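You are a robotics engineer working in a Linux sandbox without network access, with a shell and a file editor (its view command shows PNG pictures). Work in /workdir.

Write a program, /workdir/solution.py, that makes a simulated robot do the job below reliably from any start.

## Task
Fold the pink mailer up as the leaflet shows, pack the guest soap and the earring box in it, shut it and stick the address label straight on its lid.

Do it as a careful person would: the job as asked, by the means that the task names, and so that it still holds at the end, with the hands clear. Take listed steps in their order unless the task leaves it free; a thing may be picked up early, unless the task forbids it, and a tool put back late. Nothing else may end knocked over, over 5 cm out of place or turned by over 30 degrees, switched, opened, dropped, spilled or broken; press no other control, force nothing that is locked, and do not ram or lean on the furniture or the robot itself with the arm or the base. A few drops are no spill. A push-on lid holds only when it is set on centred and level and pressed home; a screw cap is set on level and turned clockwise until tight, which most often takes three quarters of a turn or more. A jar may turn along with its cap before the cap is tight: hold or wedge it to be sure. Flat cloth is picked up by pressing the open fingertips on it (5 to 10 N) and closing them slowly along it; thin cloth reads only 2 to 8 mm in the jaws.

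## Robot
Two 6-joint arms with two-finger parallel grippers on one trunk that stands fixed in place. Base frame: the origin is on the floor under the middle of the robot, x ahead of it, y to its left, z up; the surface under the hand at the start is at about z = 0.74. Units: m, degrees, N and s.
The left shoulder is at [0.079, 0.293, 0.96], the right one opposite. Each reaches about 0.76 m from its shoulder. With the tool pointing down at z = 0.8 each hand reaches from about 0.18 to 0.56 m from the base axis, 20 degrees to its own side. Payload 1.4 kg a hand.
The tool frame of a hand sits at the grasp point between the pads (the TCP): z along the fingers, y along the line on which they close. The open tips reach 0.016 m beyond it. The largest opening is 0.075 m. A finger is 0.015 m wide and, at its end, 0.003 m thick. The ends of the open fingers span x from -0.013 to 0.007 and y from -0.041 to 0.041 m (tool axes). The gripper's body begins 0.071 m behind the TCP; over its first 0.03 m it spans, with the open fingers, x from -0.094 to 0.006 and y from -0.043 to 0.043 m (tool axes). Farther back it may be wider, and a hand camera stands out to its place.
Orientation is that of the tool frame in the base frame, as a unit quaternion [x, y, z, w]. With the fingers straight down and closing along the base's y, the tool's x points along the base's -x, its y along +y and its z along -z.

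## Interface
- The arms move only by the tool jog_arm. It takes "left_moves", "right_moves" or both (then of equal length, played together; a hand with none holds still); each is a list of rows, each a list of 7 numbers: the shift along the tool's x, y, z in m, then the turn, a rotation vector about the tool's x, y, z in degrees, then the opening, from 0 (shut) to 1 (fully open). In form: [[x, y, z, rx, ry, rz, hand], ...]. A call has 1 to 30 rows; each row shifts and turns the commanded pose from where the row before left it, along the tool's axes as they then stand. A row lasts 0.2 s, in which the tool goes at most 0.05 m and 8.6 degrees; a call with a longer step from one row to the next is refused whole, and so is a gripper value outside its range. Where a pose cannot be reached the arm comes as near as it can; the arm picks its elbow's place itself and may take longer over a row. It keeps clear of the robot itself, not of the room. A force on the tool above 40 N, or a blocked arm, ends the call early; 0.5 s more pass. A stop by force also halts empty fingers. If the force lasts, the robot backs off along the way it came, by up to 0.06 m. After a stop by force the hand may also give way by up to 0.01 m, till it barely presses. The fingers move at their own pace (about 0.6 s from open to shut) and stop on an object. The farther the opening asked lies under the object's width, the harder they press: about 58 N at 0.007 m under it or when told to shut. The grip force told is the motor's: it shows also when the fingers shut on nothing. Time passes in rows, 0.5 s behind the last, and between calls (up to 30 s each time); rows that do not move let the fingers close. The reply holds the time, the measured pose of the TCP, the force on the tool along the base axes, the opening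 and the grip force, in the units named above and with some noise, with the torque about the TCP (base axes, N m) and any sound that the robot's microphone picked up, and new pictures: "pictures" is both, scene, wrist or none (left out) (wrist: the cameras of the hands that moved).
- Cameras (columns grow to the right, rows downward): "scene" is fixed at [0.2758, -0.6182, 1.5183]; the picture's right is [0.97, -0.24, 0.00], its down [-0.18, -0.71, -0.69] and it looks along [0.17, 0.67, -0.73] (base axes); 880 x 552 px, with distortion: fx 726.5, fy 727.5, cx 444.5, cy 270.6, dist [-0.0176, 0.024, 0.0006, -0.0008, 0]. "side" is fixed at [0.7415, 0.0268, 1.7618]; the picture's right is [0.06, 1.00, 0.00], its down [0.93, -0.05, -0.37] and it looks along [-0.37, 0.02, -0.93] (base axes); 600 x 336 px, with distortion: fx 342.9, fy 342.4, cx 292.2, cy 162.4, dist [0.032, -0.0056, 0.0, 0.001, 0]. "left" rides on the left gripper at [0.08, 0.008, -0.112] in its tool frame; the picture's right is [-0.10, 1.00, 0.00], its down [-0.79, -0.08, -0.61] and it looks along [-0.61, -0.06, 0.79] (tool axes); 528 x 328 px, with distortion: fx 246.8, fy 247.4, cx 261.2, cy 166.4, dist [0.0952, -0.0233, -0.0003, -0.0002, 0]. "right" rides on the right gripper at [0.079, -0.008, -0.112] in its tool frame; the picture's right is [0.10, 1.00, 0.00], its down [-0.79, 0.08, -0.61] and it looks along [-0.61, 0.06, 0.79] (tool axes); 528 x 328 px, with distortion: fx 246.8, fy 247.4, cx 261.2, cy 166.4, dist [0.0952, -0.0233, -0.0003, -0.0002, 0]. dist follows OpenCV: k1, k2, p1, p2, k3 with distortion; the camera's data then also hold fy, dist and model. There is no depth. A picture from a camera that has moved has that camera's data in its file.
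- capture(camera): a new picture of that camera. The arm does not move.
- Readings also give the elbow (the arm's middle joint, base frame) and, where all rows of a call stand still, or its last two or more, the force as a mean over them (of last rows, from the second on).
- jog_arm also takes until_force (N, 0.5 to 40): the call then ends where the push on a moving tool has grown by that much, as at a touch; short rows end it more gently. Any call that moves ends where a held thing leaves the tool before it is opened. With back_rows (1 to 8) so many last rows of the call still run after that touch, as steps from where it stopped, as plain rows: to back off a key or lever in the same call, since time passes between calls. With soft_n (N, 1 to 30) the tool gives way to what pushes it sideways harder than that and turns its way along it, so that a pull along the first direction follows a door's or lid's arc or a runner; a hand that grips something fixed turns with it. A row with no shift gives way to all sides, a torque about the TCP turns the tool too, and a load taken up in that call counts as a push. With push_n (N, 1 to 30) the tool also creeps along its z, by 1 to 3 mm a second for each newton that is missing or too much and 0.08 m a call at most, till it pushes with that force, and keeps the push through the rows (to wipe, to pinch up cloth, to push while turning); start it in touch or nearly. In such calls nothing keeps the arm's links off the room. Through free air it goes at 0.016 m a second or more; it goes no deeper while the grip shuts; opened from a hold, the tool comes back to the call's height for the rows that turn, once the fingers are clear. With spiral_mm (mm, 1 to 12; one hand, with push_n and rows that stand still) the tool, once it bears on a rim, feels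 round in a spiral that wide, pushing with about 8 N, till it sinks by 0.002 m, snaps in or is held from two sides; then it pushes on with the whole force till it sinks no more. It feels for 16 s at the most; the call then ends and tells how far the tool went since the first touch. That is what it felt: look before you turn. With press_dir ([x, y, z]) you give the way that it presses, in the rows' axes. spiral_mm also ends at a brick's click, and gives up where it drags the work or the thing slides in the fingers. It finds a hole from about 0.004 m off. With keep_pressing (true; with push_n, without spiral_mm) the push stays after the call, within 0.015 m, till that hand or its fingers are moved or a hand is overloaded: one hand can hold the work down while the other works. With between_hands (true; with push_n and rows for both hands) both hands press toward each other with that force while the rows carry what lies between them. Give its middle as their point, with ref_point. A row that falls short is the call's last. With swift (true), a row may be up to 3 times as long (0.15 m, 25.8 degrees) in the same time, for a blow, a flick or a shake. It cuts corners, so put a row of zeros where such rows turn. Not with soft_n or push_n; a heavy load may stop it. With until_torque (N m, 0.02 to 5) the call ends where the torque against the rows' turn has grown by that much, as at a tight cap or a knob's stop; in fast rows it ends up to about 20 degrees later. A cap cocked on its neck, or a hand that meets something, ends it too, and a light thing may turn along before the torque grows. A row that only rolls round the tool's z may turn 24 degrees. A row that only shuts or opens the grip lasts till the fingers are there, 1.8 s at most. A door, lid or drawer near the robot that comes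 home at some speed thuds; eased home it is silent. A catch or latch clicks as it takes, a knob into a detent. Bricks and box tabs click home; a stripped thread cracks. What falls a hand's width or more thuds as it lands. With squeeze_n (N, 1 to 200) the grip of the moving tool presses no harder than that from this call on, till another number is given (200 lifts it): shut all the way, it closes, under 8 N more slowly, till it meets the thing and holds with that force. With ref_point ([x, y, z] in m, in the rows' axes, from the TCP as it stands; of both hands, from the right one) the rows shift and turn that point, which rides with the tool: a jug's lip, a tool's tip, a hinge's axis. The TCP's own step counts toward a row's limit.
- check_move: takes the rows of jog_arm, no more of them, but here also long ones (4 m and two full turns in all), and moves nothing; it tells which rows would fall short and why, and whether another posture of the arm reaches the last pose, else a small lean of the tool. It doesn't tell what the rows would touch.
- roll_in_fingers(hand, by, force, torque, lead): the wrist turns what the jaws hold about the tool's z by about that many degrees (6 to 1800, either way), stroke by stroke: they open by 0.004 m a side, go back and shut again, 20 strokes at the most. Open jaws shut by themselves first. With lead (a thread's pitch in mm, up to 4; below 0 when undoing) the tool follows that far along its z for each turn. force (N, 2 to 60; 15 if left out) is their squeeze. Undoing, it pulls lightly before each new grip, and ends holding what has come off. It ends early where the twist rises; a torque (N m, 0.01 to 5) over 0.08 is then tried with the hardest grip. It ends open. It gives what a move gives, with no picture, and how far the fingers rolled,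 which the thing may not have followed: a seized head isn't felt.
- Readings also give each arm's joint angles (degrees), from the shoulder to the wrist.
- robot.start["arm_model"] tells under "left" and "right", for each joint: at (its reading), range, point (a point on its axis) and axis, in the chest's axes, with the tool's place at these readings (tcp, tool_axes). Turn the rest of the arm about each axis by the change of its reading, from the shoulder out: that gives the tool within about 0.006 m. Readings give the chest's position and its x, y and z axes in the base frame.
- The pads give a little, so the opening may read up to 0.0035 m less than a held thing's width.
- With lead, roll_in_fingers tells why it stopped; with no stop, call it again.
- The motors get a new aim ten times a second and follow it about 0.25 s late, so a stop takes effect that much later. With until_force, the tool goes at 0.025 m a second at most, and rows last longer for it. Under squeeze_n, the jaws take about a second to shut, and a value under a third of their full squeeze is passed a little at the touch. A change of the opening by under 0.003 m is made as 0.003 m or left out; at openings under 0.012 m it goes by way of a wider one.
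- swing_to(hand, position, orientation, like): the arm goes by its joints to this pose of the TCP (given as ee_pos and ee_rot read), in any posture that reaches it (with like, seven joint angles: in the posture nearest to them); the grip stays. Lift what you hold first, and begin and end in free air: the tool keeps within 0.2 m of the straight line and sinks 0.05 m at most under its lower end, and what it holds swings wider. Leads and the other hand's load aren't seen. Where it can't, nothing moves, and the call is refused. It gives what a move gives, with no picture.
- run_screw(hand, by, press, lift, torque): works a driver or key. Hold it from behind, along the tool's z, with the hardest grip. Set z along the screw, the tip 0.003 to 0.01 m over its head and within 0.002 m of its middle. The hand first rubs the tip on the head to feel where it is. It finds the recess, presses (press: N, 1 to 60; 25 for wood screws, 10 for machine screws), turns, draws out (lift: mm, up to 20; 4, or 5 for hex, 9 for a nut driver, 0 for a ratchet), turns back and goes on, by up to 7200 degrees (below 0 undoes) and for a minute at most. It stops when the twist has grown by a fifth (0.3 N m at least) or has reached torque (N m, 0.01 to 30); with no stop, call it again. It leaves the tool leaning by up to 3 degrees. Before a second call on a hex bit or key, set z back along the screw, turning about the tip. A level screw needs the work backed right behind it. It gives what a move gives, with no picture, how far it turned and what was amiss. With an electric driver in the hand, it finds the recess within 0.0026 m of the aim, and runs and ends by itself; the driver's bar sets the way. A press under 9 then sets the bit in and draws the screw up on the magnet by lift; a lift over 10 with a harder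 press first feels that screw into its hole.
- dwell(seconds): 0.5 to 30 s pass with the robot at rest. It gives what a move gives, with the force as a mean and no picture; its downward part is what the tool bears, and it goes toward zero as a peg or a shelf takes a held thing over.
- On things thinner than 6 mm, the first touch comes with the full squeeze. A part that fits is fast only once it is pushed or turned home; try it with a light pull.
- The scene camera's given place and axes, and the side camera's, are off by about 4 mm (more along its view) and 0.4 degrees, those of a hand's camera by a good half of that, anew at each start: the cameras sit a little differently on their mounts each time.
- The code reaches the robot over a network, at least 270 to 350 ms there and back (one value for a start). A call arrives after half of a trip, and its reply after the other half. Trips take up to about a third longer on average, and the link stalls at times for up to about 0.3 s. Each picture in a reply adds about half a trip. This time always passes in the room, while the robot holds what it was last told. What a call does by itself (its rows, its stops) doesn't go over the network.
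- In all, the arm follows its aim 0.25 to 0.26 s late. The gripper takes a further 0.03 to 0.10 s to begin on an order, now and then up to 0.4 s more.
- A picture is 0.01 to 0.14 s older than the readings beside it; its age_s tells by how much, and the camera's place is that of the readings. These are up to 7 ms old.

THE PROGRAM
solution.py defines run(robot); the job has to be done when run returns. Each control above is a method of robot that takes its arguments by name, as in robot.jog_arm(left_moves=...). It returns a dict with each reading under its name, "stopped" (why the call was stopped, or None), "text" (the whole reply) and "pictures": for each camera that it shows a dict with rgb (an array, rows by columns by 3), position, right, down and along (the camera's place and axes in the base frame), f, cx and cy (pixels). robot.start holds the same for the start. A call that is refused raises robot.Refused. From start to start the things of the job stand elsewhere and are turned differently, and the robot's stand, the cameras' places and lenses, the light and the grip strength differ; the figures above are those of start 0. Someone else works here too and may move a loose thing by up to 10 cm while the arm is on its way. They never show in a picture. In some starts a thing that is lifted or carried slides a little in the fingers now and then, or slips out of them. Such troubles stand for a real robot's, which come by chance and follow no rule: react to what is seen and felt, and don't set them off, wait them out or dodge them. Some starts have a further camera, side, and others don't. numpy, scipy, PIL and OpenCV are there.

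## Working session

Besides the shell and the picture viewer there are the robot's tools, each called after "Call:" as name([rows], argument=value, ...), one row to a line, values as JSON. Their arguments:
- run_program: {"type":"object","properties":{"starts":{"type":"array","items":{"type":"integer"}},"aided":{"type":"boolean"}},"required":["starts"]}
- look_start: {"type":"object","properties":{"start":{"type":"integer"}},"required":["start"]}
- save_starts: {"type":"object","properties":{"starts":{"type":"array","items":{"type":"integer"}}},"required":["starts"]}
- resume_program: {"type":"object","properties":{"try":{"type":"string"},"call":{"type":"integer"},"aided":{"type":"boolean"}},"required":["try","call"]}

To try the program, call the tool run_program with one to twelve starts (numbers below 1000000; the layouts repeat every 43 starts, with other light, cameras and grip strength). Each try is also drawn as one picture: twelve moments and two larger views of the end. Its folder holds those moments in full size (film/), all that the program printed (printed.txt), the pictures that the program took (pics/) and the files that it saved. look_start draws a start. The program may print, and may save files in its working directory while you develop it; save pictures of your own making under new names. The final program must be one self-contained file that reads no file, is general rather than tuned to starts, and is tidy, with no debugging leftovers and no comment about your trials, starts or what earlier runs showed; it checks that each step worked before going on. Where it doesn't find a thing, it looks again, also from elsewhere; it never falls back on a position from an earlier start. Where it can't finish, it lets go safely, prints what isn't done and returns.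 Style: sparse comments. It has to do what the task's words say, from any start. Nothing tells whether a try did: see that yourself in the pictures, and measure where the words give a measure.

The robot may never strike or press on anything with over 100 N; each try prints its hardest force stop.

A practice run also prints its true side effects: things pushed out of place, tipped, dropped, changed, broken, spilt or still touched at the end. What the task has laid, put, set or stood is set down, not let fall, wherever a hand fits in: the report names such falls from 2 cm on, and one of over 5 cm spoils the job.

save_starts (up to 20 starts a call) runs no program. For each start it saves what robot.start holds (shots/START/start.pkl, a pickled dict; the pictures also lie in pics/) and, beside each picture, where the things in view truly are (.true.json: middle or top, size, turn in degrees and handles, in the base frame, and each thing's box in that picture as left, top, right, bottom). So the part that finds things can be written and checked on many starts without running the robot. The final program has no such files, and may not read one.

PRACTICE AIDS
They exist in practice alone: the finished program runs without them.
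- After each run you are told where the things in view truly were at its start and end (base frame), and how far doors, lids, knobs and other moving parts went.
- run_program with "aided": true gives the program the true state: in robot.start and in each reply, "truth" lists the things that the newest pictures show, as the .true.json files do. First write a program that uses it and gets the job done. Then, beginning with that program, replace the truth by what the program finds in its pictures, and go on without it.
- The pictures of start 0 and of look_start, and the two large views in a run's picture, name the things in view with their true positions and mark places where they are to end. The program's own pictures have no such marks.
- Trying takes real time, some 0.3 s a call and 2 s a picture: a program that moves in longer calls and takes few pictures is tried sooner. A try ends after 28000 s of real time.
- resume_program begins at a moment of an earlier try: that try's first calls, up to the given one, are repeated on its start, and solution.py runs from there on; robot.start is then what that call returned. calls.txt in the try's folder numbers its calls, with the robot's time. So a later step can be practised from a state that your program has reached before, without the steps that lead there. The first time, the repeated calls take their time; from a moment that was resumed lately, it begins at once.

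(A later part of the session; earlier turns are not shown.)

```bash
cd /workdir; cat dev/sim.py; cat /tmp/t_shut3.py; ls runs | tail -30
```

```text
"dev only: rough local stand-in (own MuJoCo model) for trying motions quickly"
import sys; sys.path.insert(0,'/workdir/dev')
from core import *
import mujoco, common, copy
LONG={'front':'front wall','back':'back wall','lid':'lid','tuck':'tuck flap'}
for h in HANDS:
    for a,b in (('front ear','front ear'),('back ear','back ear'),('lid wing','wing'),('outer wall','wall'),('wall top','top'),('inner wall','inner')): LONG[f'{h} {b}']=f'{h} {a}'
S=lambda v:' '.join(f'{x:.7g}' for x in np.ravel(v))
quat=lambda R:Rotation.from_matrix(R).as_quat()[[3,0,1,2]]
KPM=0.0065; SAT=float(__import__('os').environ.get('SAT',12))
K=vec(270,400,300,17,14,9); PHI=vec(.05,.2,.1,.6,.6,.7)
def prism(shape,z0,z1): return np.array([(x,y,z) for x,y in shape for z in (z0,z1)])/1000
class Sim:
    class Refused(Exception): pass
    links=0
    def trace(s,names,calls):
        for n in names: print(n,' '.join(f'{np.degrees(q[s.hq[s.names.index(n)]]):.0f}' for c,t,q in s.frames if c in calls))
    clearance=staticmethod(lambda *a:(999,))
    def __init__(s,start=20,M=None,seed=0,err=0.0,keep=0.55,mu=1.3,mucard=0.35,tc=0.006,errors=None,things=None,angles=None,impratio=10,noslip=0,low=0,spin=0.01,pics=False):
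        st,TR=common.load(start); s.rng=rng=np.random.default_rng(seed); s.st=st; s.keep=keep; s.pics=pics
        class R: start=st
        rig=Rig(R); s.arms=rig.arms; s.aim=dict(rig.aim); s.q={h:s.arms[h].solve(s.aim[h],rig.joints(h)) for h in HANDS}
        s.err=errors or {h:rng.normal(size=6)*err*vec(.4,.3,.3,1,1,1) for h in HANDS}
        t=TR['pink mailer']; M=flat_pose(1000*t['centre'][0],1000*t['centre'][1],t['yaw']) if M is None else M
        A=[];W=[];ACT=[]
        def mesh(n,V): A.append(f'<mesh name="{n}" vertex="{S(V)}"/>'); return f'type="mesh" mesh="{n}"'
        def panel(name,origin):
            par,pt,ax,shape=PANELS[name]; o=np.zeros(2) if par is None else np.array(pt,float); sh=np.array(shape,float); sh[:,0]=np.clip(sh[:,0],-220,220); sh[:,1]*=.985 if 'top' in name else 1
            area=cv2.contourArea(sh.astype(np.float32))*1e-6; n=name.replace(' ','_')
            if par is None: x=f'<body name="base" pos="{S(at(M,(0,0,1.5))/1000)}" quat="{S(quat(M[:3,:3]))}"><freejoint/>'
            else:
                d=(sh-o)@np.cross(Z,ax)[:2]; L=np.ptp(sh[abs(d)<.01]@ax[:2]); k=KPM*L*(0.5 if 'inner' in name or 'top' in name else 1)
                x=f'<body name="{n}" pos="{S(np.r_[o-origin,0]/1000)}"><joint name="{n}" axis="{S(ax)}" range="{low} 172" stiffness="{k}" damping="{k*0.01}" armature="2e-5" solreflimit="0.004 1"/>'
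            G=mesh(n,prism(sh-o,-1.5,1.5)) if par else 'type="box" size=".0933 .0515 .0015"'
            x+=f'<geom name="{n}" {G} mass="{area*0.45}" friction="{mucard}" rgba=".9 .6 .7 1" contype="1" conaffinity="7"/>'
            return x+''.join(panel(c,o) for c in PANELS if PANELS[c][0]==name)+'</body>'
        W.append(panel('base',np.zeros(2)))
        s.things=things or {n:flat_pose(1000*TR[n]['centre'][0],1000*TR[n]['centre'][1],TR[n]['yaw']) for n in ('guest soap','earring box')}
        for n,size,m,c in (('guest soap',(35,22.5,9),.06,'.9 .8 .3 1'),('earring box',(25,25,9),.02,'.2 .6 .6 1')):
            T=s.things[n]; W.append(f'<body name="{n}" pos="{S(at(T,(0,0,9))/1000)}" quat="{S(quat(T[:3,:3]))}"><freejoint/><geom name="{n}" type="box" size="{S(vec(*size)/1000)}" mass="{m}" friction="0.5" rgba="{c}" contype="1" conaffinity="7"/></body>')
        for h in HANDS:
            arm=s.arms[h]; x='';last=np.zeros(3); P=arm.points
            for i in range(6):
                x+=f'<body gravcomp="1" pos="{S((P[i]-last)/1000)}"><joint name="{h}{i}" axis="{S(arm.axes[i])}" ref="{arm.home[i]}" armature="{(.2,.2,.1,.01,.005,.003)[i]}" damping="{K[i]*0.08}" frictionloss="{K[i]*np.radians(PHI[i])}" solreffriction="0.004 1" solimpfriction="0.99 0.999 0.001"/><inertial pos="0 0 0" mass="{(.5,1,1,.6,.4,.3)[i]}" diaginertia=".001 .001 .001"/>'; last=P[i]
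                if 1<=i<5: x+=f'<geom name="{h} link{i}" type="capsule" fromto="0 0 0 {S((P[i+1]-P[i])/1000)}" size="0.036" class="arm" group="1"/>'
                ACT.append(f'<position joint="{h}{i}" kp="{K[i]}"/>')
            x+=f'<body name="{h}" gravcomp="1" pos="{S((arm.tool[:3,3]-last)/1000)}" quat="{S(quat(arm.tool[:3,:3]))}"><inertial pos="-.04 0 -.1" mass=".5" diaginertia=".001 .001 .001"/>'
            x+=f'<geom name="{h} palm" type="box" pos="-.044 0 -.086" size=".05 .043 .015" class="arm"/><geom name="{h} motor" type="cylinder" pos="-.043 0 -.134" size=".033 .033" class="arm"/><geom name="{h} cam" type="box" pos=".088 0 -.126" size=".014 .02 .012" class="arm"/><geom name="{h} stalk" type="capsule" fromto="0 0 -.125 .075 0 -.128" size=".007" class="arm"/>'
            for k,sg in enumerate((1,-1)):
                x+=f'<body gravcomp="1"><joint name="{h}f{k}" type="slide" axis="0 {sg} 0" range="0 0.0375" armature="0.3" damping="100"/><inertial pos="0 0 -.03" mass=".05" diaginertia="1e-4 1e-4 1e-4"/>'
                for m,secs in enumerate((((16,-6,5.5,3),(11,-10,7,3.4),(0,-18,7,4.6),(-10,-24.5,7.5,6.4)),((-10,-24.5,7.5,6.4),(-71,-65,8,28)))):
                    V=[(xx,sg*y,z) for z,a,b,t in secs for xx in (a,b) for y in (0,t)]
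                    x+=f'<geom name="{h} finger{k}{m}" {mesh(f"{h}{k}{m}",np.array(V)/1000)} class="arm"/>'
                x+='</body>'; ACT.append(f'<position joint="{h}f{k}" kp="16000" forcerange="-58 58"/>')
            W.append(x+'</body>'*7)
        EQ=''.join(f'<joint joint1="{h}f0" joint2="{h}f1" solref="0.004 1"/>' for h in HANDS)
        xml=f'''<mujoco><option timestep="0.001" integrator="implicitfast" cone="elliptic" impratio="{impratio}" noslip_iterations="{noslip}"><flag multiccd="enable"/></option>
<default><geom solref="{tc} 1" solimp="0.95 0.99 0.001"/><default class="arm"><geom contype="2" conaffinity="0" condim="4" friction="{mu} {spin}" rgba=".25 .25 .28 1" mass="0"/></default></default>
<asset>{''.join(A)}</asset><worldbody><geom name="table" type="plane" pos="0 0 .74" size="2 2 1" friction="0.35" contype="4" conaffinity="3" rgba=".8 .65 .4 1"/>{''.join(W)}</worldbody><equality>{EQ}</equality><actuator>{''.join(ACT)}</actuator></mujoco>'''
        s.m=m=mujoco.MjModel.from_xml_string(xml); s.d=d=mujoco.MjData(m)
        s.names=[n for n in PANELS if n!='base']; s.hq=np.array([m.joint(n.replace(' ','_')).qposadr[0] for n in s.names]); s.hj=np.array([m.joint(n.replace(' ','_')).id for n in s.names]); s.rest=np.zeros(len(s.names))
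        s.jq={h:np.array([m.joint(f'{h}{i}').qposadr[0] for i in range(6)]) for h in HANDS}; s.fq={h:m.joint(h+'f0').qposadr[0] for h in HANDS}
        s.lag={h:[] for h in HANDS}; s.gap={h:75. for h in HANDS}; s.gaim=dict(s.gap); s.squeeze={h:58 for h in HANDS}; s.latched=set(); s.sounds=[]; s.frames=[]; s.film=None; s.hits={}; s.peak=0
        for h in HANDS: d.qpos[s.jq[h]]=np.radians(s.q[h]+s.err[h]); d.qpos[s.fq[h]:s.fq[h]+2]=.0375
        for n,a in (angles or {}).items(): i=s.names.index(n); s.rest[i]=a; d.qpos[s.hq[i]]=np.radians(a)
        s.advance(0.3,s.q,s.q); s.start={**st,**s.reply()}; s.start['pictures']={}
    def advance(s,dur,q0,q1):
        m,d=s.m,s.d; n=int(round(dur/0.01))
        for i in range(n):
            for k,h in enumerate(HANDS):
                s.lag[h].append(q0[h]+(q1[h]-q0[h])*(i+1)/n); s.lag[h]=s.lag[h][-12:]; d.ctrl[8*k:8*k+6]=np.radians(s.lag[h][0]+s.err[h]); s.gap[h]+=np.clip(s.gaim[h]-s.gap[h],-1.25,1.25); d.ctrl[8*k+6:8*k+8]=(s.gap[h]-(3 if s.gaim[h]==0 else 0))/2000
            a=np.degrees(d.qpos[s.hq]); m.qpos_spring[s.hq]=np.radians(a-SAT*np.tanh((a-s.rest)/SAT)); mujoco.mj_step(m,d,10); a=np.degrees(d.qpos[s.hq])
            free=np.array([n.split()[0] not in s.latched or n.split()[-1] not in('wall','top','inner') for n in s.names]) if s.latched else True
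            s.rest=np.where(free,np.minimum(np.maximum(s.rest,np.where(a>9,s.keep*(a-9),-99)),a+9),s.rest)
            if i%5==0:
                for h in HANDS:
                    I=[s.names.index(f'{h} {x}') for x in('wall','top','inner')]
                    if h not in s.latched and a[I[0]]>80 and a[I].sum()>255:
                        x=at(panel_poses(dict(zip(s.names,a)))[h+' inner'],(SIDE[h]*221,0,1.5))
                        if abs(x[0])>85 and x[2]<6: s.latched.add(h); s.rest[I]=90; m.jnt_stiffness[s.hj[I]]*=20; m.dof_damping[m.jnt_dofadr[s.hj[I]]]*=40; m.dof_armature[m.jnt_dofadr[s.hj[I]]]=3e-4; s.sounds.append('click')
                for c in d.contact[:d.ncon] if s.film is not None else ():
                    a,b=sorted((m.geom(c.geom1).name,m.geom(c.geom2).name),key=lambda n:' ' not in n or not n.startswith(HANDS))
                    if a.startswith(HANDS) and ' ' in a: s.hits[(a.rstrip('01') if 'link' in a else a[:-1] if 'finger' in a else a,b)]=1
        if s.film is not None: s.frames.append((len(s.film),d.time,d.qpos.copy()))
    def force(s,h):
        m,d=s.m,s.d; F=np.zeros(3); f=np.zeros(6)
        for i,c in enumerate(d.contact[:d.ncon]):
            for g,sg in ((c.geom1,-1),(c.geom2,1)):
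                if m.geom(g).name.startswith(h+' '): mujoco.mj_contactForce(m,d,i,f); F+=sg*c.frame.reshape(3,3).T@f[:3]
        return F
    def body(s,n): b=s.d.body(n); return pose(b.xpos*1000,b.xmat.reshape(3,3))
    def mailer(s): return s.body('base')@pose((0,0,-1.5))
    def angles(s): return dict(zip(s.names,np.degrees(s.d.qpos[s.hq])))
    def reply(s,stopped=None):
        r=dict(clock=s.d.time,stopped=stopped,pictures={},text='')
        for h in HANDS:
            q=np.degrees(s.d.qpos[s.jq[h]])-s.err[h]; T=s.arms[h].forward(q)
            r.update({h+'_ee_pos':T[:3,3]/1000,h+'_ee_rot':Rotation.from_matrix(T[:3,:3]).as_quat(),h+'_joint angles':np.insert(q,2,0),h+'_contact_force':s.force(h),h+'_moment':np.zeros(3),h+'_width':2*s.d.qpos[s.fq[h]]})
        info=lambda n,T:dict(name=n,centre=T[:3,3]/1000,yaw=yaw_of(T),tilt=int(np.degrees(np.arccos(min(1,T[2,2])))))
        r['truth']=[info('pink mailer',s.body('base'))]+[info(n,s.body(n)) for n in s.things]+[dict(name='pink mailer '+LONG[n],now=a) for n,a in s.angles().items()]
        if s.sounds: r['heard']=' '.join(s.sounds); s.sounds=[]
        if s.hits: r['hits']=' '.join(sorted(f"{a[0]}.{a.split()[1].replace('finger','f')}>{''.join(w[0] for w in b.split('_')).upper()+'g'*('wing' in b) if '_' in b else b[:5]}" for a,b in s.hits)); s.hits={}
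        return r
    def jog_arm(s,left_moves=None,right_moves=None,pictures='none',squeeze_n=None):
        rows={h:v for h,v in zip(HANDS,(left_moves,right_moves)) if v}; n=len(next(iter(rows.values()))); assert 0<n<=30
        if s.film is not None: s.film.append(n)
        for h in rows:
            if squeeze_n: k=8*HANDS.index(h); s.m.actuator_forcerange[k+6:k+8]=vec(-1,1)*min(squeeze_n,58)
        s.advance(0.2,s.q,s.q); short=None; near=(999,)
        for i in range(n):
            q=dict(s.q)
            for h,v in rows.items():
                row=np.array(v[i]); assert np.linalg.norm(row[:3])<=0.05 and np.linalg.norm(row[3:6])<=8.6,row
                s.aim[h]=s.aim[h]@nudge(row[:6]*[1000,1000,1000,1,1,1]); s.gaim[h]=row[6]*75
                try: q[h]=s.arms[h].joints_for(s.aim[h],q[h],-0.3)
                except Unreachable: short=f'{h} row {i+1}'
            s.advance(0.2,s.q,q); s.q=q; near=min(near,s.clearance(s.arms,q,s.gap)+(i,)); s.peak=max(s.peak,*(np.linalg.norm(s.force(h)) for h in rows))
        s.advance(0.45,s.q,s.q); r=s.reply(); s.advance(0.2,s.q,s.q)
        if short: r['out of reach']=short
        if s.peak>38: r['hits']=r.get('hits','')+f' FORCE {s.peak:.0f}'
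        if near[0]<32: r['hits']=r.get('hits','')+f' NEAR {near}'
        s.peak=0
        return r
    def swing_to(s,**k): return s.reply()
    def dwell(s,seconds): s.advance(seconds,s.q,s.q); return s.reply()
    def save(s): return copy.deepcopy({k:getattr(s,k) for k in('aim','q','rest','gap','gaim','latched')}),s.d.qpos.copy(),s.m.jnt_stiffness.copy(),s.m.dof_damping.copy()
    def load(s,x): s.lag={h:[] for h in HANDS}; s.__dict__.update(copy.deepcopy(x[0])); s.d.qpos[:]=x[1]; s.d.qvel[:]=0; s.m.jnt_stiffness[:]=x[2]; s.m.dof_damping[:]=x[3]; s.advance(0.05,s.q,s.q)
    def rays(s,eye,V):
        n=len(V); g=np.zeros(n,np.int32); t=np.zeros(n); N=np.zeros(3*n)
        mujoco.mj_multiRay(s.m,s.d,eye/1000,V.ravel(),np.array([1,s.links,0,0,0,0],np.uint8),1,-1,g,t,N,n,10.); N=N.reshape(-1,3)
        return g,t,s.m.geom_rgba[g,:3]*(0.62+0.38*N@unit((-.3,.45,.8)))[:,None]*(g>=0)[:,None]
    def shot(s,M,target,frm,span=260,w=300,hh=225,dist=900):
        eye=at(M,np.array(target)+dist*unit(frm)); z=unit(at(M,target)-eye); x=unit(np.cross(z,Z)); y=np.cross(z,x)
        u,v=np.meshgrid(np.arange(w)-w/2,np.arange(hh)-hh/2); V=z+(u[...,None]*x+v[...,None]*y)*span/w/dist
        g,t,c=s.rays(eye,V.reshape(-1,3)); im=(c.reshape(hh,w,3)*255).astype(np.uint8); g=g.reshape(hh,w)
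        im[:-1,:-1][(g[:-1,:-1]!=g[1:,:-1])|(g[:-1,:-1]!=g[:-1,1:])]//=2
        return im
    def sheet(s,M,calls,target,frm,count=15,span=260,name='out/a.png'):
        F=[f for f in s.frames if f[0] in calls]; F=[F[i] for i in sorted(set(np.linspace(0,len(F)-1,count).round().astype(int)))]; keep=s.d.qpos.copy(); ims=[]
        for c,t,q in F:
            s.d.qpos[:]=q; mujoco.mj_kinematics(s.m,s.d); im=s.shot(M,target,frm,span); cv2.putText(im,f'{c} {t:.1f}',(4,14),0,.45,(255,255,0),1); ims.append(im)
        s.d.qpos[:]=keep; mujoco.mj_forward(s.m,s.d); W=5 if len(ims)>12 else 4; ims+=[ims[0]*0]*(-len(ims)%W)
        common.save('/workdir/'+name,np.vstack([np.hstack(ims[i:i+W]) for i in range(0,len(ims),W)]))
import sys; sys.path.insert(0,'/tmp')
from t_shut2 import *
def trial(T0=92,mu=.7,dy=0,dz=0,L0=0):
    sim=make(T0,mu); out=[]
    class J(Job):
        def run(j,*s,**k):
            Job.run(j,*s,**k); a=sim.angles(); out.append(f"{a['lid']:.0f}/{a['tuck']:.0f}")
    j=J(sim); j.M=pose(at(M,(0,dy,dz)),M[:3,:3]); j.angles=dict(lid=L0,back=90,tuck=T0); j.shut_lid('left'); m=inv(M)@sim.mailer()
    return ' '.join(out)+f' M{m[:2,3].round()} {yaw_of(m):.0f}'
for kw in [dict(),dict(mu=.55),dict(dy=7),dict(dy=-7),dict(dz=4),dict(dz=-4),dict(T0=78),dict(T0=107),dict(T0=107,mu=.55,dy=6),dict(T0=110,dz=4,dy=-6),dict(T0=107,dz=4,dy=6),dict(T0=107,dz=-4,dy=-6),dict(T0=110,dy=-9),dict(T0=100,dy=9,mu=.6)]: print(kw,trial(**kw))
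054_start63
054_start64
054_start68
054_start69
054_start76
055_start101
055_start105
055_start107
055_start112
055_start116
055_start119
055_start122
055_start87
055_start89
055_start93
055_start94
055_start96
056_start131
056_start134
056_start135
056_start138
056_start141
056_start143
056_start146
056_start151
056_start156
056_start158
056_start164
056_start169
zz
```

```bash
cd /workdir; python3 dev/show.py 056 'fold_front:(41[3-9])|let_up' | grep -v '^$' | cut -c1-200 | grep -E '==|fold_front' | head -70
```

```text
== 056_start131
50 161s fold_front:414 l[-35 0 33] F[-1 -5 14] w25 r[28 20 6] F[2 1 6] w0 M(-5,4,-0) STOP row 6 L at 41 B=24 F=148 LFE=-29 RFE=-29
== 056_start134
50 156s fold_front:414 l[-34 -6 32] F[-1 -2 10] w28 r[28 20 8] F[-1 5 7] w0 M(3,4,-1) STOP row 5 L at 44 B=15 F=146 LFE=-26 RBE=87 RFE=-26
== 056_start135
49 142s fold_front:414 l[-37 6 27] F[0 -6 15] w24 r[32 23 4] F[0 -1 16] w0 M(-10,1,0) B=22 F=158 LFE=-64 RFE=-64
50 144s fold_front:415 l[-38 2 19] F[-1 -4 25] w23 M(-10,1,0) F=161 LFE=-79 RFE=-79
51 152s fold_front:416 l[-38 2 19] F[-2 -4 25] w23 r[32 23 4] F[1 0 16] w0 M(-10,1,0) 
== 056_start138
64 193s fold_front:414 l[-34 -6 33] F[-3 -3 11] w25 r[28 23 8] F[1 4 8] w0 M(1,13,-0) STOP row 6 L at 41 B=24 F=147 LFE=-28 RBE=89 RFE=-28
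76 217s fold_front:414 l[-46 3 17] F[1 -4 2] w24 r[33 25 4] F[1 -2 17] w0 M(2,11,-1) F=76 LFE=-10 RFE=-10
77 219s fold_front:415 l[-46 -4 9] F[0 0 10] w24 M(2,11,-1) 
78 227s fold_front:416 l[-46 -4 9] F[0 2 10] w24 r[33 25 4] F[2 -1 18] w0 M(1,11,-1) 
87 250s fold_front:414 l[-40 -5 21] F[-2 -7 20] w24 r[31 26 4] F[-1 1 19] w0 M(-2,11,-2) F=160 LFE=-71 RFE=-71
88 252s fold_front:415 l[-40 -9 14] F[-2 -6 27] w24 M(-2,11,-2) LFE=-78 RFE=-78
89 260s fold_front:416 l[-40 -9 15] F[-2 -6 29] w24 r[30 26 4] F[0 0 19] w0 M(-1,11,-2) F=162
== 056_start141
56 176s fold_front:414 l[-35 6 28] F[0 -5 15] w24 r[33 18 4] F[1 0 19] w0 M(-2,5,-0) B=24 F=157 LFE=-62 RFE=-62
57 178s fold_front:415 l[-36 2 22] F[-3 -3 25] w23 M(-2,5,-0) F=161 LFE=-79 RFE=-79
58 186s fold_front:416 l[-36 2 22] F[-3 -4 24] w23 r[33 19 4] F[0 2 19] w0 M(-2,5,-0) 
== 056_start143
49 149s fold_front:414 l[-36 2 28] F[-1 -9 22] w24 r[32 22 5] F[0 2 18] w0 M(-6,11,1) B=25 F=155 LFE=-54 RFE=-54 T=2
50 151s fold_front:415 l[-37 0 20] F[-1 -5 26] w24 M(-6,11,1) F=161 LFE=-78 RFE=-78
51 159s fold_front:416 l[-37 0 20] F[-2 -5 26] w24 r[32 22 5] F[1 3 17] w0 M(-6,11,1) 
== 056_start146
69 205s fold_front:414 l[-33 -3 25] F[-3 -13 31] w25 r[44 10 3] F[-1 4 18] w0 M(14,8,-3) B=18 F=148 LFE=-29 RBE=88 RFE=-29
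70 206s fold_front:415 l[-31 -2 29] F[-2 -5 16] w25 M(14,8,-3) STOP row 4 L at 40 LFE=-36 RFE=-36
== 056_start151
49 146s fold_front:414 l[-36 -2 33] F[0 -4 12] w24 r[29 21 4] F[3 -1 7] w0 M(-2,-1,1) STOP row 6 L at 41 B=22 F=148 LFE=-29 RBE=89 RFE=-29
== 056_start156
53 156s fold_front:414 l[-33 -1 32] F[-3 -6 10] w24 r[30 21 6] F[1 2 6] w0 M(-0,5,1) STOP row 6 L at 42 B=22 F=148 LFE=-32 RBE=89 RFE=-32
== 056_start158
64 181s fold_front:414 l[-36 1 34] F[-2 -3 12] w25 r[28 24 6] F[-1 4 6] w0 M(-5,4,1) STOP row 6 L at 43 B=24 F=149 LFE=-37 RFE=-37
== 056_start164
79 216s fold_front:414 l[-34 -1 27] F[-1 -9 20] w24 r[35 19 2] F[1 -2 20] w0 M(3,-3,-0) B=24 F=155 LFE=-55 RFE=-55
80 218s fold_front:415 l[-35 -4 18] F[0 -6 25] w24 M(3,-3,-0) F=161 LFE=-78 RFE=-78
81 226s fold_front:416 l[-35 -3 19] F[-2 -5 27] w24 r[35 19 2] F[1 -1 19] w0 M(3,-3,-0) 
== 056_start169
96 282s fold_front:414 l[-36 1 23] F[-1 -7 19] w24 r[31 21 2] F[2 -2 18] w0 M(3,19,-1) B=18 F=157 LFE=-60 RFE=-60
97 284s fold_front:415 l[-36 -3 17] F[-2 -4 26] w24 M(3,19,-1) F=161 LFE=-78 RFE=-78
98 292s fold_front:416 l[-35 -2 17] F[-1 -5 26] w24 r[31 21 2] F[2 -1 18] w0 M(3,19,-1) 
```

```bash
cd /workdir; cat /tmp/lat2.py; python3 /tmp/lat2.py 2>&1 | cut -c1-220 | tail -50
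```

```text
import sys,glob,re
for d in sorted(glob.glob('/workdir/runs/05[456]_*')):
    cur={}; out=[]; mx={'L':0,'R':0}
    for l in open(d+'/log.txt'):
        cur.update({k:int(v) for k,v in re.findall(r' ([A-Za-z]{1,3})=(-?\d+)',l)})
        m=re.match(r'(\d+) \d+s (\w+):(\d+) ([lr])\[([^\]]*)\] F\[([^\]]*)\] w([\d.]+)',l)
        for s in 'LR': mx[s]=max(mx[s],cur.get(s+'T',0))
        if m and m[2] in('shut_on_side','stroke_side','lock_side','pinch_side'):
            s=m[4].upper(); p=[round(float(x)) for x in m[5].split()]
            out.append((s,f"{m[2][:2]}{m[3][-1]} x{abs(p[0])}z{p[2]} w{float(m[7]):.0f} T{cur.get(s+'T')}"+('!' if 'click' in l else ''),f"{s} F{cur.get('F')} B{cur.get('B')} mx{mx[s]} W{cur.get(s+'W')} e{cur.get(s+'FE')}/{cur.get(s+'BE')}"))
    last=None; line=''
    print('==',d[-12:])
    k=0;n=0
    for s,a,h in out:
        if s!=last:
            n+=1
            if n>3: break
            if line: print(line)
            line=h+': '; last=s; k=0
        k+=1
        if k<=5: line+=a+' | '
        elif '!' in a: line+=f'..{k}: '+a
    if line: print(line)
== /055_start89
L F93 B87 mx82 W90 e90/90: sh5 x90z24 w8 T71 | st4 x90z25 w9 T71 | st8 x90z21 w9 T72 | st8 x90z14 w9 T80! | st0 x90z16 w9 T80 | 
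R F91 B89 mx99 W90 e90/90: sh5 x87z26 w8 T69 | st4 x88z29 w9 T69 | st8 x87z24 w9 T78 | st8 x89z16 w9 T81! | st0 x89z18 w9 T81 | 
== /055_start93
== /055_start94
== /055_start96
L F93 B87 mx94 W90 e90/90: sh5 x89z27 w8 T69 | st4 x89z29 w9 T69 | st8 x89z23 w9 T70 | st8 x89z15 w9 T72 | st0 x88z17 w8 T73 | ..15: st0 x89z26 w8 T80!
R F91 B90 mx99 W90 e90/90: sh5 x87z27 w8 T68 | st4 x87z29 w9 T68 | st8 x88z23 w9 T81! | st8 x88z16 w9 T81 | st0 x86z17 w8 T81 | 
== 056_start131
L F77 B88 mx66 W90 e90/90: sh4 x89z29 w8 T61 | st0 x88z31 w9 T61 | st4 x90z27 w9 T61 | st4 x90z21 w9 T61 | st6 x91z23 w8 T61 | 
R F79 B91 mx72 W90 e90/90: sh4 x89z26 w8 T66 | st0 x88z28 w9 T66 | st4 x91z24 w9 T66 | st4 x91z18 w9 T66 | st6 x91z19 w8 T66 | 
L F79 B91 mx66 W90 e90/90: sh4 x89z25 w8 T58 | st0 x90z26 w8 T58 | st4 x90z23 w9 T60 | st4 x90z17 w9 T62 | st6 x89z18 w8 T62 | 
== 056_start134
L F80 B88 mx78 W90 e90/90: sh4 x88z26 w8 T68 | st0 x89z28 w9 T68 | st4 x88z23 w9 T68 | st4 x88z16 w9 T69 | st6 x87z17 w8 T69 | 
R F81 B81 mx80 W90 e90/90: sh4 x88z26 w8 T68 | st0 x88z28 w9 T68 | st4 x88z25 w9 T71 | st4 x89z17 w9 T71 | st6 x88z18 w8 T72 | 
L F81 B81 mx78 W90 e90/90: sh4 x89z29 w8 T68 | st0 x88z30 w9 T68 | st4 x89z23 w9 T72 | st4 x88z17 w9 T72 | st6 x88z19 w8 T72 | 
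== 056_start135
L F89 B89 mx99 W90 e90/90: sh4 x86z27 w17 T80 | st0 x85z29 w17 T78 | st4 x88z24 w17 T78 | st4 x88z18 w18 T77 | st6 x90z19 w8 T70 | 
R F88 B82 mx85 W90 e90/90: sh4 x92z26 w8 T69 | st0 x91z28 w9 T69 | st4 x92z22 w9 T79 | st4 x92z15 w9 T80! | st6 x93z17 w8 T80 | 
L F88 B82 mx99 W90 e90/90: sh4 x89z23 w8 T79 | st0 x90z25 w9 T79 | st4 x90z19 w9 T82! | st4 x91z13 w9 T82 | st6 x90z15 w8 T82 | 
== 056_start138
L F93 B88 mx84 W90 e90/90: sh4 x89z25 w8 T69 | st0 x90z26 w9 T69 | st4 x89z21 w9 T70 | st4 x90z16 w9 T72 | st6 x89z17 w8 T73 | 
R F91 B82 mx86 W90 e90/90: sh4 x90z28 w8 T69 | st0 x89z30 w9 T69 | st4 x90z25 w9 T80! | st4 x92z17 w9 T80 | st6 x91z18 w9 T80 | 
L F91 B82 mx84 W90 e90/90: sh4 x90z21 w9 T77 | st0 x90z23 w9 T77 | st4 x90z18 w9 T80! | st4 x90z13 w9 T80 | st6 x90z15 w9 T80 | 
== 056_start141
L F91 B91 mx99 W90 e90/90: sh4 x86z30 w9 T69 | st0 x86z31 w9 T69 | st4 x88z26 w9 T69 | st4 x88z19 w9 T70 | st6 x88z20 w8 T70 | 
R F91 B82 mx81 W90 e90/90: sh4 x89z25 w8 T68 | st0 x88z27 w9 T68 | st4 x89z22 w9 T72 | st4 x89z15 w9 T73 | st6 x89z16 w8 T74 | 
L F91 B82 mx99 W90 e90/90: sh4 x88z26 w8 T74 | st0 x87z27 w9 T74 | st4 x88z23 w9 T76 | st4 x89z16 w9 T78 | st6 x88z17 w8 T79 | ..8: st4 x90z30 w12 T80!
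== 056_start143
== 056_start146
L F83 B88 mx90 W90 e90/90: sh4 x88z25 w9 T69 | st0 x90z27 w9 T69 | st4 x89z22 w9 T69 | st4 x92z17 w9 T70 | st6 x91z23 w9 T70 | 
R F82 B82 mx83 W90 e90/90: sh4 x89z26 w8 T70 | st0 x88z28 w9 T70 | st4 x89z24 w9 T77 | st4 x91z17 w9 T78 | st6 x89z18 w8 T79 | ..8: st4 x92z31 w12 T80!
L F82 B82 mx90 W90 e90/90: sh4 x89z22 w8 T74 | st0 x89z23 w9 T74 | st4 x89z19 w9 T81! | st4 x89z13 w9 T81 | st6 x87z15 w8 T81 | 
== 056_start151
L F77 B86 mx66 W90 e90/90: sh4 x88z27 w8 T60 | st0 x88z29 w9 T60 | st4 x89z23 w9 T60 | st4 x90z17 w9 T60 | st6 x89z18 w8 T60 | 
R F79 B91 mx74 W90 e90/90: sh4 x88z23 w8 T68 | st0 x88z25 w9 T67 | st4 x89z21 w9 T66 | st4 x90z14 w9 T66 | st6 x90z15 w8 T66 | 
L F79 B91 mx66 W90 e90/90: sh4 x90z26 w8 T58 | st0 x89z27 w9 T60 | st4 x90z22 w9 T61 | st4 x91z16 w9 T62 | st6 x90z18 w8 T62 | 
== 056_start156
L F77 B90 mx66 W90 e90/90: sh4 x89z29 w8 T60 | st0 x88z31 w9 T60 | st4 x89z25 w9 T60 | st4 x89z18 w9 T61 | st6 x88z20 w8 T60 | 
R F80 B91 mx75 W90 e90/90: sh4 x88z24 w8 T67 | st0 x88z26 w9 T67 | st4 x88z23 w9 T67 | st4 x88z14 w9 T67 | st6 x87z16 w8 T67 | 
L F80 B91 mx66 W90 e90/90: sh4 x90z26 w8 T58 | st0 x90z28 w9 T60 | st4 x90z23 w9 T61 | st4 x91z16 w9 T61 | st6 x89z18 w8 T61 | 
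== 056_start158
L F77 B88 mx64 W90 e90/90: sh4 x90z26 w8 T62 | st0 x90z28 w9 T61 | st4 x90z22 w9 T61 | st4 x90z16 w9 T61 | st6 x90z17 w8 T61 | 
R F80 B91 mx76 W90 e90/90: sh4 x90z26 w8 T68 | st0 x90z28 w9 T68 | st4 x90z22 w9 T68 | st4 x91z13 w9 T67 | st6 x90z15 w8 T67 | 
L F80 B91 mx64 W90 e90/90: sh4 x89z28 w8 T59 | st0 x89z29 w9 T60 | st4 x88z22 w9 T61 | st4 x89z15 w9 T62 | st6 x88z17 w8 T62 | 
== 056_start164
== 056_start169
L F88 B90 mx99 W90 e90/90: sh4 x86z27 w17 T79 | st0 x86z29 w17 T78 | st4 x87z25 w17 T77 | st4 x87z19 w17 T76 | st6 x89z21 w8 T69 | 
R F88 B82 mx85 W90 e90/90: sh4 x89z24 w8 T69 | st0 x90z27 w9 T69 | st4 x90z22 w9 T79 | st4 x91z16 w9 T80! | st6 x91z18 w8 T80 | 
L F88 B82 mx99 W90 e90/90: sh4 x89z22 w8 T78 | st0 x91z24 w9 T78 | st4 x90z20 w9 T82! | st4 x90z13 w9 T82 | st6 x90z15 w8 T83 | 
```

```bash
cd /workdir; for s in 135 141; do python3 dev/show.py 056_start$s 'shut_lid|press_lid|close_lid' | cut -c1-210 | head -42; done; grep -h -o '!! .*' runs/056*/log.txt | sort | uniq -c | sort -rn | head
```

```text
== 056_start135

231 675s shut_lid:741 l[-47 32 147] F[1 6 3] w52 M(-7,-4,0) B=90 F=90 L=5 LBE=89 LFE=89 LI=97 LT=82 LW=90 LWg=102 RBE=90 RFE=90 RI=102 RT=77 RW=90 RWg=103 T=115
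232 678s shut_lid:744 l[-47 0 116] F[0 4 5] w52 M(-7,-4,0) L=28
233 680s shut_lid:746 l[-47 1 116] F[0 2 4] w49 M(-7,-2,0) soap(-50,-9,12,-88,t0) box(13,-6,12,87,t0) L=31
234 687s shut_lid:749 l[-47 -18 81] F[-1 -4 3] w20 M(-7,18,-4) soap(-49,12,12,-91,t0) box(14,10,12,83,t0) L=76 T=101
237 690s shut_lid:756 l[-50 -36 85] F[-1 -1 1] w0 r[184 -47 194] F[-1 1 0] w0 M(-11,9,-2) soap(-53,2,12,-90,t0) box(9,1,12,85,t0) STOP row 1 (left hand): the held thing left the tool; the commanded p L=78
238 693s shut_lid:756 l[-46 -16 84] F[-2 -4 4] w0 r[52 -28 82] F[0 0 3] w0 M(-10,25,-6) soap(-53,23,12,-95,t0) box(10,16,12,80,t0) T=98
239 696s shut_lid:758 l[-70 -35 116] F[1 4 -2] w14 M(-9,28,-7) soap(-53,27,12,-96,t0) box(10,19,12,79,t0) 
240 699s shut_lid:761 r[57 -33 65] F[1 1 3] w0 M(-9,28,-7) 
241 702s press_lid:771 l[-50 -31 95] F[-1 1 2] w0 r[56 -33 65] F[4 -2 0] w0 M(-9,28,-7) 
242 704s press_lid:775 l[-51 -35 63] F[0 0 1] w0 r[55 -38 62] F[0 0 2] w0 M(-9,28,-7) 
243 707s press_lid:778 l[-63 -42 50] F[1 -1 1] w0 r[76 -51 47] F[0 1 1] w0 M(-9,28,-7) 
244 710s press_lid:779 l[-63 -42 50] F[0 -3 1] w0 r[77 -51 47] F[-1 0 0] w0 M(-9,28,-7) 
245 712s press_lid:781 l[-53 -32 116] F[-1 1 -3] w0 r[54 -36 115] F[-3 3 -1] w0 M(-9,28,-7) 
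254 727s press_lid:771 l[-49 -32 105] F[0 1 1] w0 r[48 -30 104] F[-1 1 3] w0 M(-8,-5,1) 
255 730s press_lid:775 l[-48 -37 81] F[-5 -3 25] w0 r[55 -37 75] F[12 -2 35] w0 M(-8,-5,1) L=80
256 733s press_lid:778 l[-49 -37 82] F[-2 1 20] w0 r[57 -37 78] F[5 1 25] w0 M(-8,-4,1) soap(-49,-13,12,-88,t0) 
257 754s press_lid:779 l[-50 -38 79] F[-1 1 15] w0 r[56 -38 76] F[2 0 20] w0 M(-9,-5,1) soap(-40,-12,12,-90,t0) box(12,-11,12,87,t0) L=82 LWg=113
258 756s press_lid:781 l[-48 -36 132] F[-1 -1 -2] w0 r[54 -37 129] F[0 0 -3] w0 M(-9,-5,1) LWg=102
260 764s shut_lid:741 l[-41 -9 83] F[0 -1 9] w51 M(-5,10,-3) soap(-36,6,12,-94,t0) box(15,3,12,84,t0) B=87 L=62 T=116
261 766s shut_lid:744 l[-41 -6 84] F[1 -3 7] w52 M(-5,12,-3) soap(-37,8,12,-94,t0) box(15,5,12,84,t0) L=59
262 768s shut_lid:746 l[-41 -5 84] F[0 -4 4] w51 M(-5,12,-3) soap(-37,9,12,-94,t0) box(15,5,12,83,t0) B=89
263 775s shut_lid:749 l[-41 18 122] F[0 5 7] w57 M(-5,16,-3,t8) soap(-37,13,21,-94,t8) box(14,10,21,83,t8) L=39 T=102
264 780s shut_lid:749 l[-42 -9 91] F[0 3 2] w58 M(-6,15,-3) soap(-37,11,12,-94,t0) box(14,8,12,83,t0) L=56 T=100
267 784s shut_lid:756 l[-45 -20 83] F[0 -2 2] w48 r[54 -24 93] F[0 -1 2] w0 M(-14,20,1) soap(-45,13,12,-90,t0) box(8,14,12,88,t0) STOP row 11 (left hand): the held thing left the tool; the commanded L=69 T=84
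268 787s shut_lid:756 l[-46 -23 79] F[0 1 2] w5 r[54 -28 82] F[0 0 1] w0 M(-13,23,0) soap(-44,16,12,-91,t0) box(8,16,12,87,t0) L=82 T=68
269 790s shut_lid:758 l[-69 -43 109] F[-1 4 -2] w19 M(-13,29,-1) soap(-45,22,12,-92,t0) box(8,22,12,85,t0) L=72
270 792s shut_lid:761 r[57 -33 65] F[1 0 2] w0 M(-12,30,0) soap(-44,23,12,-92,t0) box(8,23,12,86,t0) T=72
271 795s press_lid:771 l[-49 -28 100] F[1 0 1] w0 r[57 -33 65] F[0 0 3] w0 M(-12,30,0) soap(-44,23,12,-91,t0) 
272 798s press_lid:775 l[-51 -36 65] F[0 -2 2] w0 r[55 -38 62] F[1 0 3] w0 M(-13,31,0) box(9,23,12,86,t0) T=75
273 801s press_lid:778 l[-61 -45 48] F[0 3 2] w0 r[80 -48 44] F[0 1 -1] w0 M(-12,33,-1) soap(-45,25,12,-92,t0) box(9,24,12,85,t0) 
274 832s press_lid:779 l[-61 -44 48] F[1 0 0] w0 r[80 -49 44] F[0 0 -1] w0 M(-12,33,-1) 
TROUBLE a pose lies beyond a joint's range ['close_lid:790', 'shut_lid:763', 'press_lid:60', 'press_
282 845s shut_lid:741 l[-46 -18 99] F[0 1 3] w52 M(-8,5,-2) soap(-40,-0,12,-93,t0) box(13,-3,12,84,t0) B=91 L=69 T=69
283 847s shut_lid:744 l[-46 -9 98] F[1 -6 1] w52 M(-7,14,-5) soap(-40,9,12,-96,t0) box(13,4,12,81,t0) 
284 852s shut_lid:746 l[-46 -4 99] F[0 4 1] w0 M(-6,27,-9) soap(-41,27,12,-100,t0) box(13,17,12,76,t0) L=73
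TROUBLE a pose is out of reach ['close_lid:790', 'shut_lid:748', 'to:66', 'joints_for:549']
== 056_start141

      9 !! heard: click
      1 !! left hand out of reach: row 7 (row 7: the arm would meet the other arm; short by 0.021 m and 0.0 degrees) !! right hand out of reac: row 7 (row 7: the arm would meet the other arm; short by 0.01 m and 0.0 degrees)
      1 !! left hand out of reach: row 14 (row 14: the arm would meet the robot's body; short by 0.015 m and 0.0 degrees)
      1 !! left hand out of reach: row 13 (row 13: the arm would meet the robot's body; short by 0.004 m and 0.0 degrees)
      1 !! left hand out of reach: row 12 (row 12: the arm would meet the robot's body; short by 0.016 m and 0.0 degrees)
      1 !! left hand out of reach: row 12 (row 12: the arm would meet the robot's body; short by 0.01 m and 0.0 degrees)
```

```bash
cd /workdir; for s in 138 146 169; do python3 dev/show.py 056_start$s 'shut_lid|press_lid|close_lid' | cut -c1-190 | head -22; done; cat /tmp/t_shut2.py | head -30
```

```text
== 056_start138

== 056_start146

== 056_start169

258 748s shut_lid:741 l[-43 55 159] F[-4 -1 11] w52 M(1,17,-1,t10) soap(-36,-0,21,91,t10) box(30,3,20,90,t10) B=89 F=90 LBE=89 LFE=89 LI=97 LT=82 LW=90 LWg=101 RBE=90 RFE=90 RI=101 RT=78 RW=
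259 751s shut_lid:744 l[-44 28 124] F[-1 2 11] w52 M(2,36,-1,t51) soap(-35,40,35,90,t51) box(31,47,27,90,t51) B=86 L=83 T=70
260 756s shut_lid:746 l[-48 7 115] F[-2 -6 0] w0 M(-1,47,-10) soap(-36,52,11,82,t0) box(32,53,11,81,t0) B=90 L=61 T=53
261 762s shut_lid:749 l[-48 -22 78] F[-1 0 3] w0 M(-0,49,-11) soap(-34,54,11,81,t0) box(34,54,11,80,t0) L=73 T=63
266 768s shut_lid:756 l[-47 -26 76] F[0 2 0] w0 r[54 -29 81] F[1 -1 2] w0 M(-4,54,-11) soap(-40,57,11,80,t0) box(32,58,11,79,t0) L=75 T=67
267 771s shut_lid:758 l[-71 -47 109] F[2 4 -2] w14 M(-5,55,-11) 
268 774s shut_lid:761 r[57 -34 63] F[0 1 3] w0 M(-4,59,-8) soap(-40,60,11,83,t0) box(32,65,11,81,t0) T=69
269 776s press_lid:771 l[-50 -34 94] F[-1 -5 0] w0 r[57 -33 63] F[1 0 2] w0 M(-3,59,-8) 
270 779s press_lid:775 l[-51 -36 64] F[0 -2 2] w0 r[57 -40 60] F[1 1 2] w0 M(-3,60,-8) soap(-40,61,11,83,t0) box(32,66,11,82,t0) L=68 T=71
271 782s press_lid:778 l[-63 -47 52] F[0 -5 0] w0 r[81 -52 43] F[-2 1 1] w0 M(-4,61,-7) soap(-40,61,11,84,t0) T=66
272 785s press_lid:779 l[-63 -47 52] F[0 -5 1] w0 r[82 -52 42] F[-1 0 0] w0 M(-4,61,-7) 
273 787s press_lid:781 l[-53 -38 116] F[0 -1 -3] w0 r[57 -38 113] F[-3 2 -1] w0 M(-6,63,-8) soap(-43,63,11,83,t0) box(30,67,11,81,t0) L=46
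277 796s shut_lid:741 l[-46 -17 102] F[1 -6 1] w52 M(-0,26,-4) soap(-37,24,11,88,t0) box(36,34,11,86,t0) L=61 T=68
278 798s shut_lid:744 l[-46 -7 103] F[1 -8 0] w52 M(2,34,-7) soap(-35,33,11,85,t0) box(39,39,11,83,t0) 
279 803s shut_lid:746 l[-47 -4 102] F[1 2 1] w0 M(2,42,-10) soap(-34,43,11,82,t0) box(40,46,11,80,t0) L=69 T=66
280 810s shut_lid:749 l[-48 -25 77] F[0 5 0] w0 M(2,47,-12) soap(-35,47,11,80,t0) box(40,49,11,79,t0) T=68
281 812s shut_lid:749 l[-48 -23 75] F[0 5 -1] w0 M(2,51,-13) soap(-34,52,11,79,t0) box(41,52,11,77,t0) 
286 819s shut_lid:756 l[-47 -25 77] F[0 0 1] w0 r[58 -28 79] F[2 0 3] w0 M(-14,66,-14) soap(-51,65,11,78,t0) box(30,67,11,76,t0) L=58 T=70
287 822s shut_lid:758 l[-72 -48 106] F[-1 6 -1] w14 M(-14,66,-14) soap(-51,66,11,78,t0) box(29,68,11,76,t0) 
288 824s shut_lid:761 r[61 -31 62] F[1 0 3] w0 M(-15,67,-14) soap(-52,67,11,78,t0) L=56
import sys,os; sys.path.insert(0,'/workdir/dev')
from first import *
from sim import Sim
M=flat_pose(402,10,-95)
def make(T0,mu):
    A={'front':90,'back':90,'tuck':T0,'lid':0}
    for h in HANDS: A.update({h+' front ear':90,h+' back ear':90,h+' wall':90,h+' top':90,h+' inner':90,h+' wing':94 if h=='left' else 104})
    sim=Sim(4,M=M,mu=mu,mucard=0.45,angles=A)
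    for n in ('front','back'): i=sim.names.index(n); sim.m.jnt_stiffness[sim.hj[i]]*=20; sim.m.dof_damping[sim.m.jnt_dofadr[sim.hj[i]]]*=40; sim.m.dof_armature[sim.m.jnt_dofadr[sim.hj[i]]]=3e-4
    return sim
def trial(T0=92,mu=.7,dy=0,dz=0,r=42,thrust=6,sq=6,l0=30,tl=32,end=64,gap=10,nrm=0,verbose=0):
    sim=make(T0,mu); j=Job(sim); j.M=pose(at(M,(0,dy,dz)),M[:3,:3]); s=-1; R=upright(X,30); out=[]
    def run(st,**k):
        j.run(st,**k); a=sim.angles(); m=inv(M)@sim.mailer(); out.append(f"{a['lid']:.0f}/{a['tuck']:.0f}"+(f"(w{j.width('left'):.0f} y{m[1,3]:.0f})" if verbose else ''))
    fold=lambda lid,tuck=114:panel_poses({"back":90,"lid":lid,"tuck":tuck})
    on=lambda lid:(at(fold(lid)["tuck"],(s*50,212+r,0)),rot(X*max(0,lid-tl))@R)
    F=lambda lid:thrust*vec(0,sin(lid),-cos(lid))+nrm*vec(0,-cos(lid),-sin(lid))
    p,ax=on(0); st=Stroke(j,'left',ax,-Y,r+18).arrive(p+vec(0,0,45),200); run(st.to(p,step=9))
    for a in np.arange(0,l0+1,6): st.to(*on(a),gap=max(r*1.25+2,st.gap-6),force=F(a))
    run(st); j.gap['left']=st.gap
    g=st.gap; st.to(gap=r*1.1,force=F(l0),rows=2); st.gaps=[gap]*len(st.gaps)
    def go(st):
        st.gaps=[gap]*len(st.gaps); run(st,squeeze_n=sq)
    go(st.wait(3))
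    for A in (np.arange(l0+6,49,6),(52,56),(60,end)):
        for a in A: st.to(*on(a),force=F(a),step=7)
        go(st.wait(1))
    a=sim.angles(); tip=at(panel_poses(a)['tuck'],(0,267,1.5))
    return ('OK ' if tip[1]>-50 and tip[2]<59 else 'no ')+' '.join(out)+f' tip{tip[1]:.0f},{tip[2]:.0f}'
if __name__=='__main__':
```

```bash
cd /workdir; python3 dev/show.py 056_start169 250-258 | cut -c1-260; python3 dev/show.py 056_start135 224-231 | cut -c1-260; python3 dev/show.py 056_start135 233-253 | cut -c1-230 | grep -E 'see|look|retreat'; grep -h calibrated runs/056_start1{35,69}/log.txt
```

```text
== 056_start169

250 729s slide:972 l[-109 -33 49] F[1 4 -1] w0 r[114 -30 47] F[-2 4 -1] w0 M(0,15,0) soap(-36,-4,12,91,t0) box(29,1,12,91,t0) LBE=89 LFE=89
251 732s retreat:277 l[-169 -102 195] F[-1 4 0] w0 M(0,15,0)  | seeF 0.72 0.0s [-1 -1  0]
252 736s slide:956 l[-99 -4 50] F[-10 -3 10] w0 r[94 -3 50] F[9 -4 4] w0 M(-3,36,-2) soap(-39,17,12,89,t0) box(27,19,12,88,t0) 
253 738s watch:234 l[-98 6 50] F[-8 7 5] w0 r[96 2 49] F[7 5 7] w0 M(1,45,-4) soap(-36,27,11,88,t0) box(29,28,11,88,t0) LBE=91 LFE=91 | see 0.77 0.3s [ 0 -3  0]
256 742s slide:972 l[-113 -27 46] F[1 3 -1] w0 r[110 -19 47] F[-3 3 0] w0 M(-1,18,-1) LBE=89 LFE=89
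257 744s retreat:277 M(-1,17,0) soap(-37,-2,11,92,t0)  | seeF 0.72 0.0s [ 0 -2  0]
258 748s shut_lid:741 l[-43 55 159] F[-4 -1 11] w52 M(1,17,-1,t10) soap(-36,-0,21,91,t10) box(30,3,20,90,t10) B=89 F=90 T=107
== 056_start135

224 658s retreat:277 l[-168 -100 195] F[0 4 0] w0 M(-7,-1,1)  | seeF 0.79 0.0s [-1  0  0]
225 662s slide:956 l[-98 -2 51] F[-10 -3 8] w0 r[97 -4 52] F[9 -4 5] w0 M(-7,17,-3) soap(-50,15,12,-90,t0) box(13,12,12,84,t0) LBE=91 LFE=91
226 665s watch:234 l[-98 12 51] F[-8 6 5] w0 r[98 -3 51] F[7 3 6] w0 M(-4,29,-6) soap(-48,27,12,-93,t0) box(15,22,12,81,t0) RT=77 | see 0.74 0.3s [-1 -3  0]
229 668s slide:972 l[-112 -26 49] F[0 2 1] w0 r[113 -19 49] F[-3 3 -2] w0 M(-6,1,2) soap(-50,-6,12,-85,t0) box(13,-3,12,89,t0) LBE=89 LFE=89
230 671s retreat:277 l[-165 -106 195] F[1 5 0] w0 M(-6,1,2) soap(-49,-6,12,-85,t0)  | seeF 0.77 0.0s [-1  0  1]
231 675s shut_lid:741 l[-47 32 147] F[1 6 3] w52 M(-7,-4,0) L=5 T=115
235 687s look:915 M(-5,22,-4) soap(-48,16,12,-93,t0) box(14,13,12,82,t0) L=78 | see 0.76 0.2s [ 3 -8  1] T:112/100
246 715s retreat:277 l[-153 -115 195] F[-1 5 0] w0 M(-9,28,-7) 
248 717s settle:842 l[-153 -117 197] F[0 2 -1] w0 r[194 -18 196] F[-2 4 1] w0 M(-9,28,-7)  | seeF 0.86 5.2s [0 0 0] RT:90/77 RW:98/90 RFE:77/90 RBE:7/90HELPED LT:55/82 LWg:115/101 T:72/99HELPED
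   calibrated True bias [ 9.  -1.5 -0.3 -1.1] [ 1.6 -0.6  0.4 -1.9  1.8  1.1] [-0.5 -0.3  0.3  0.2  2.2  0.5]
   calibrated True bias [-0.1 14.6 -1.   0.7] [-0.8 -0.2  1.2  2.9 -0.1  1.1] [-0.2  0.   0.9  1.8 -1.   1.9]
```

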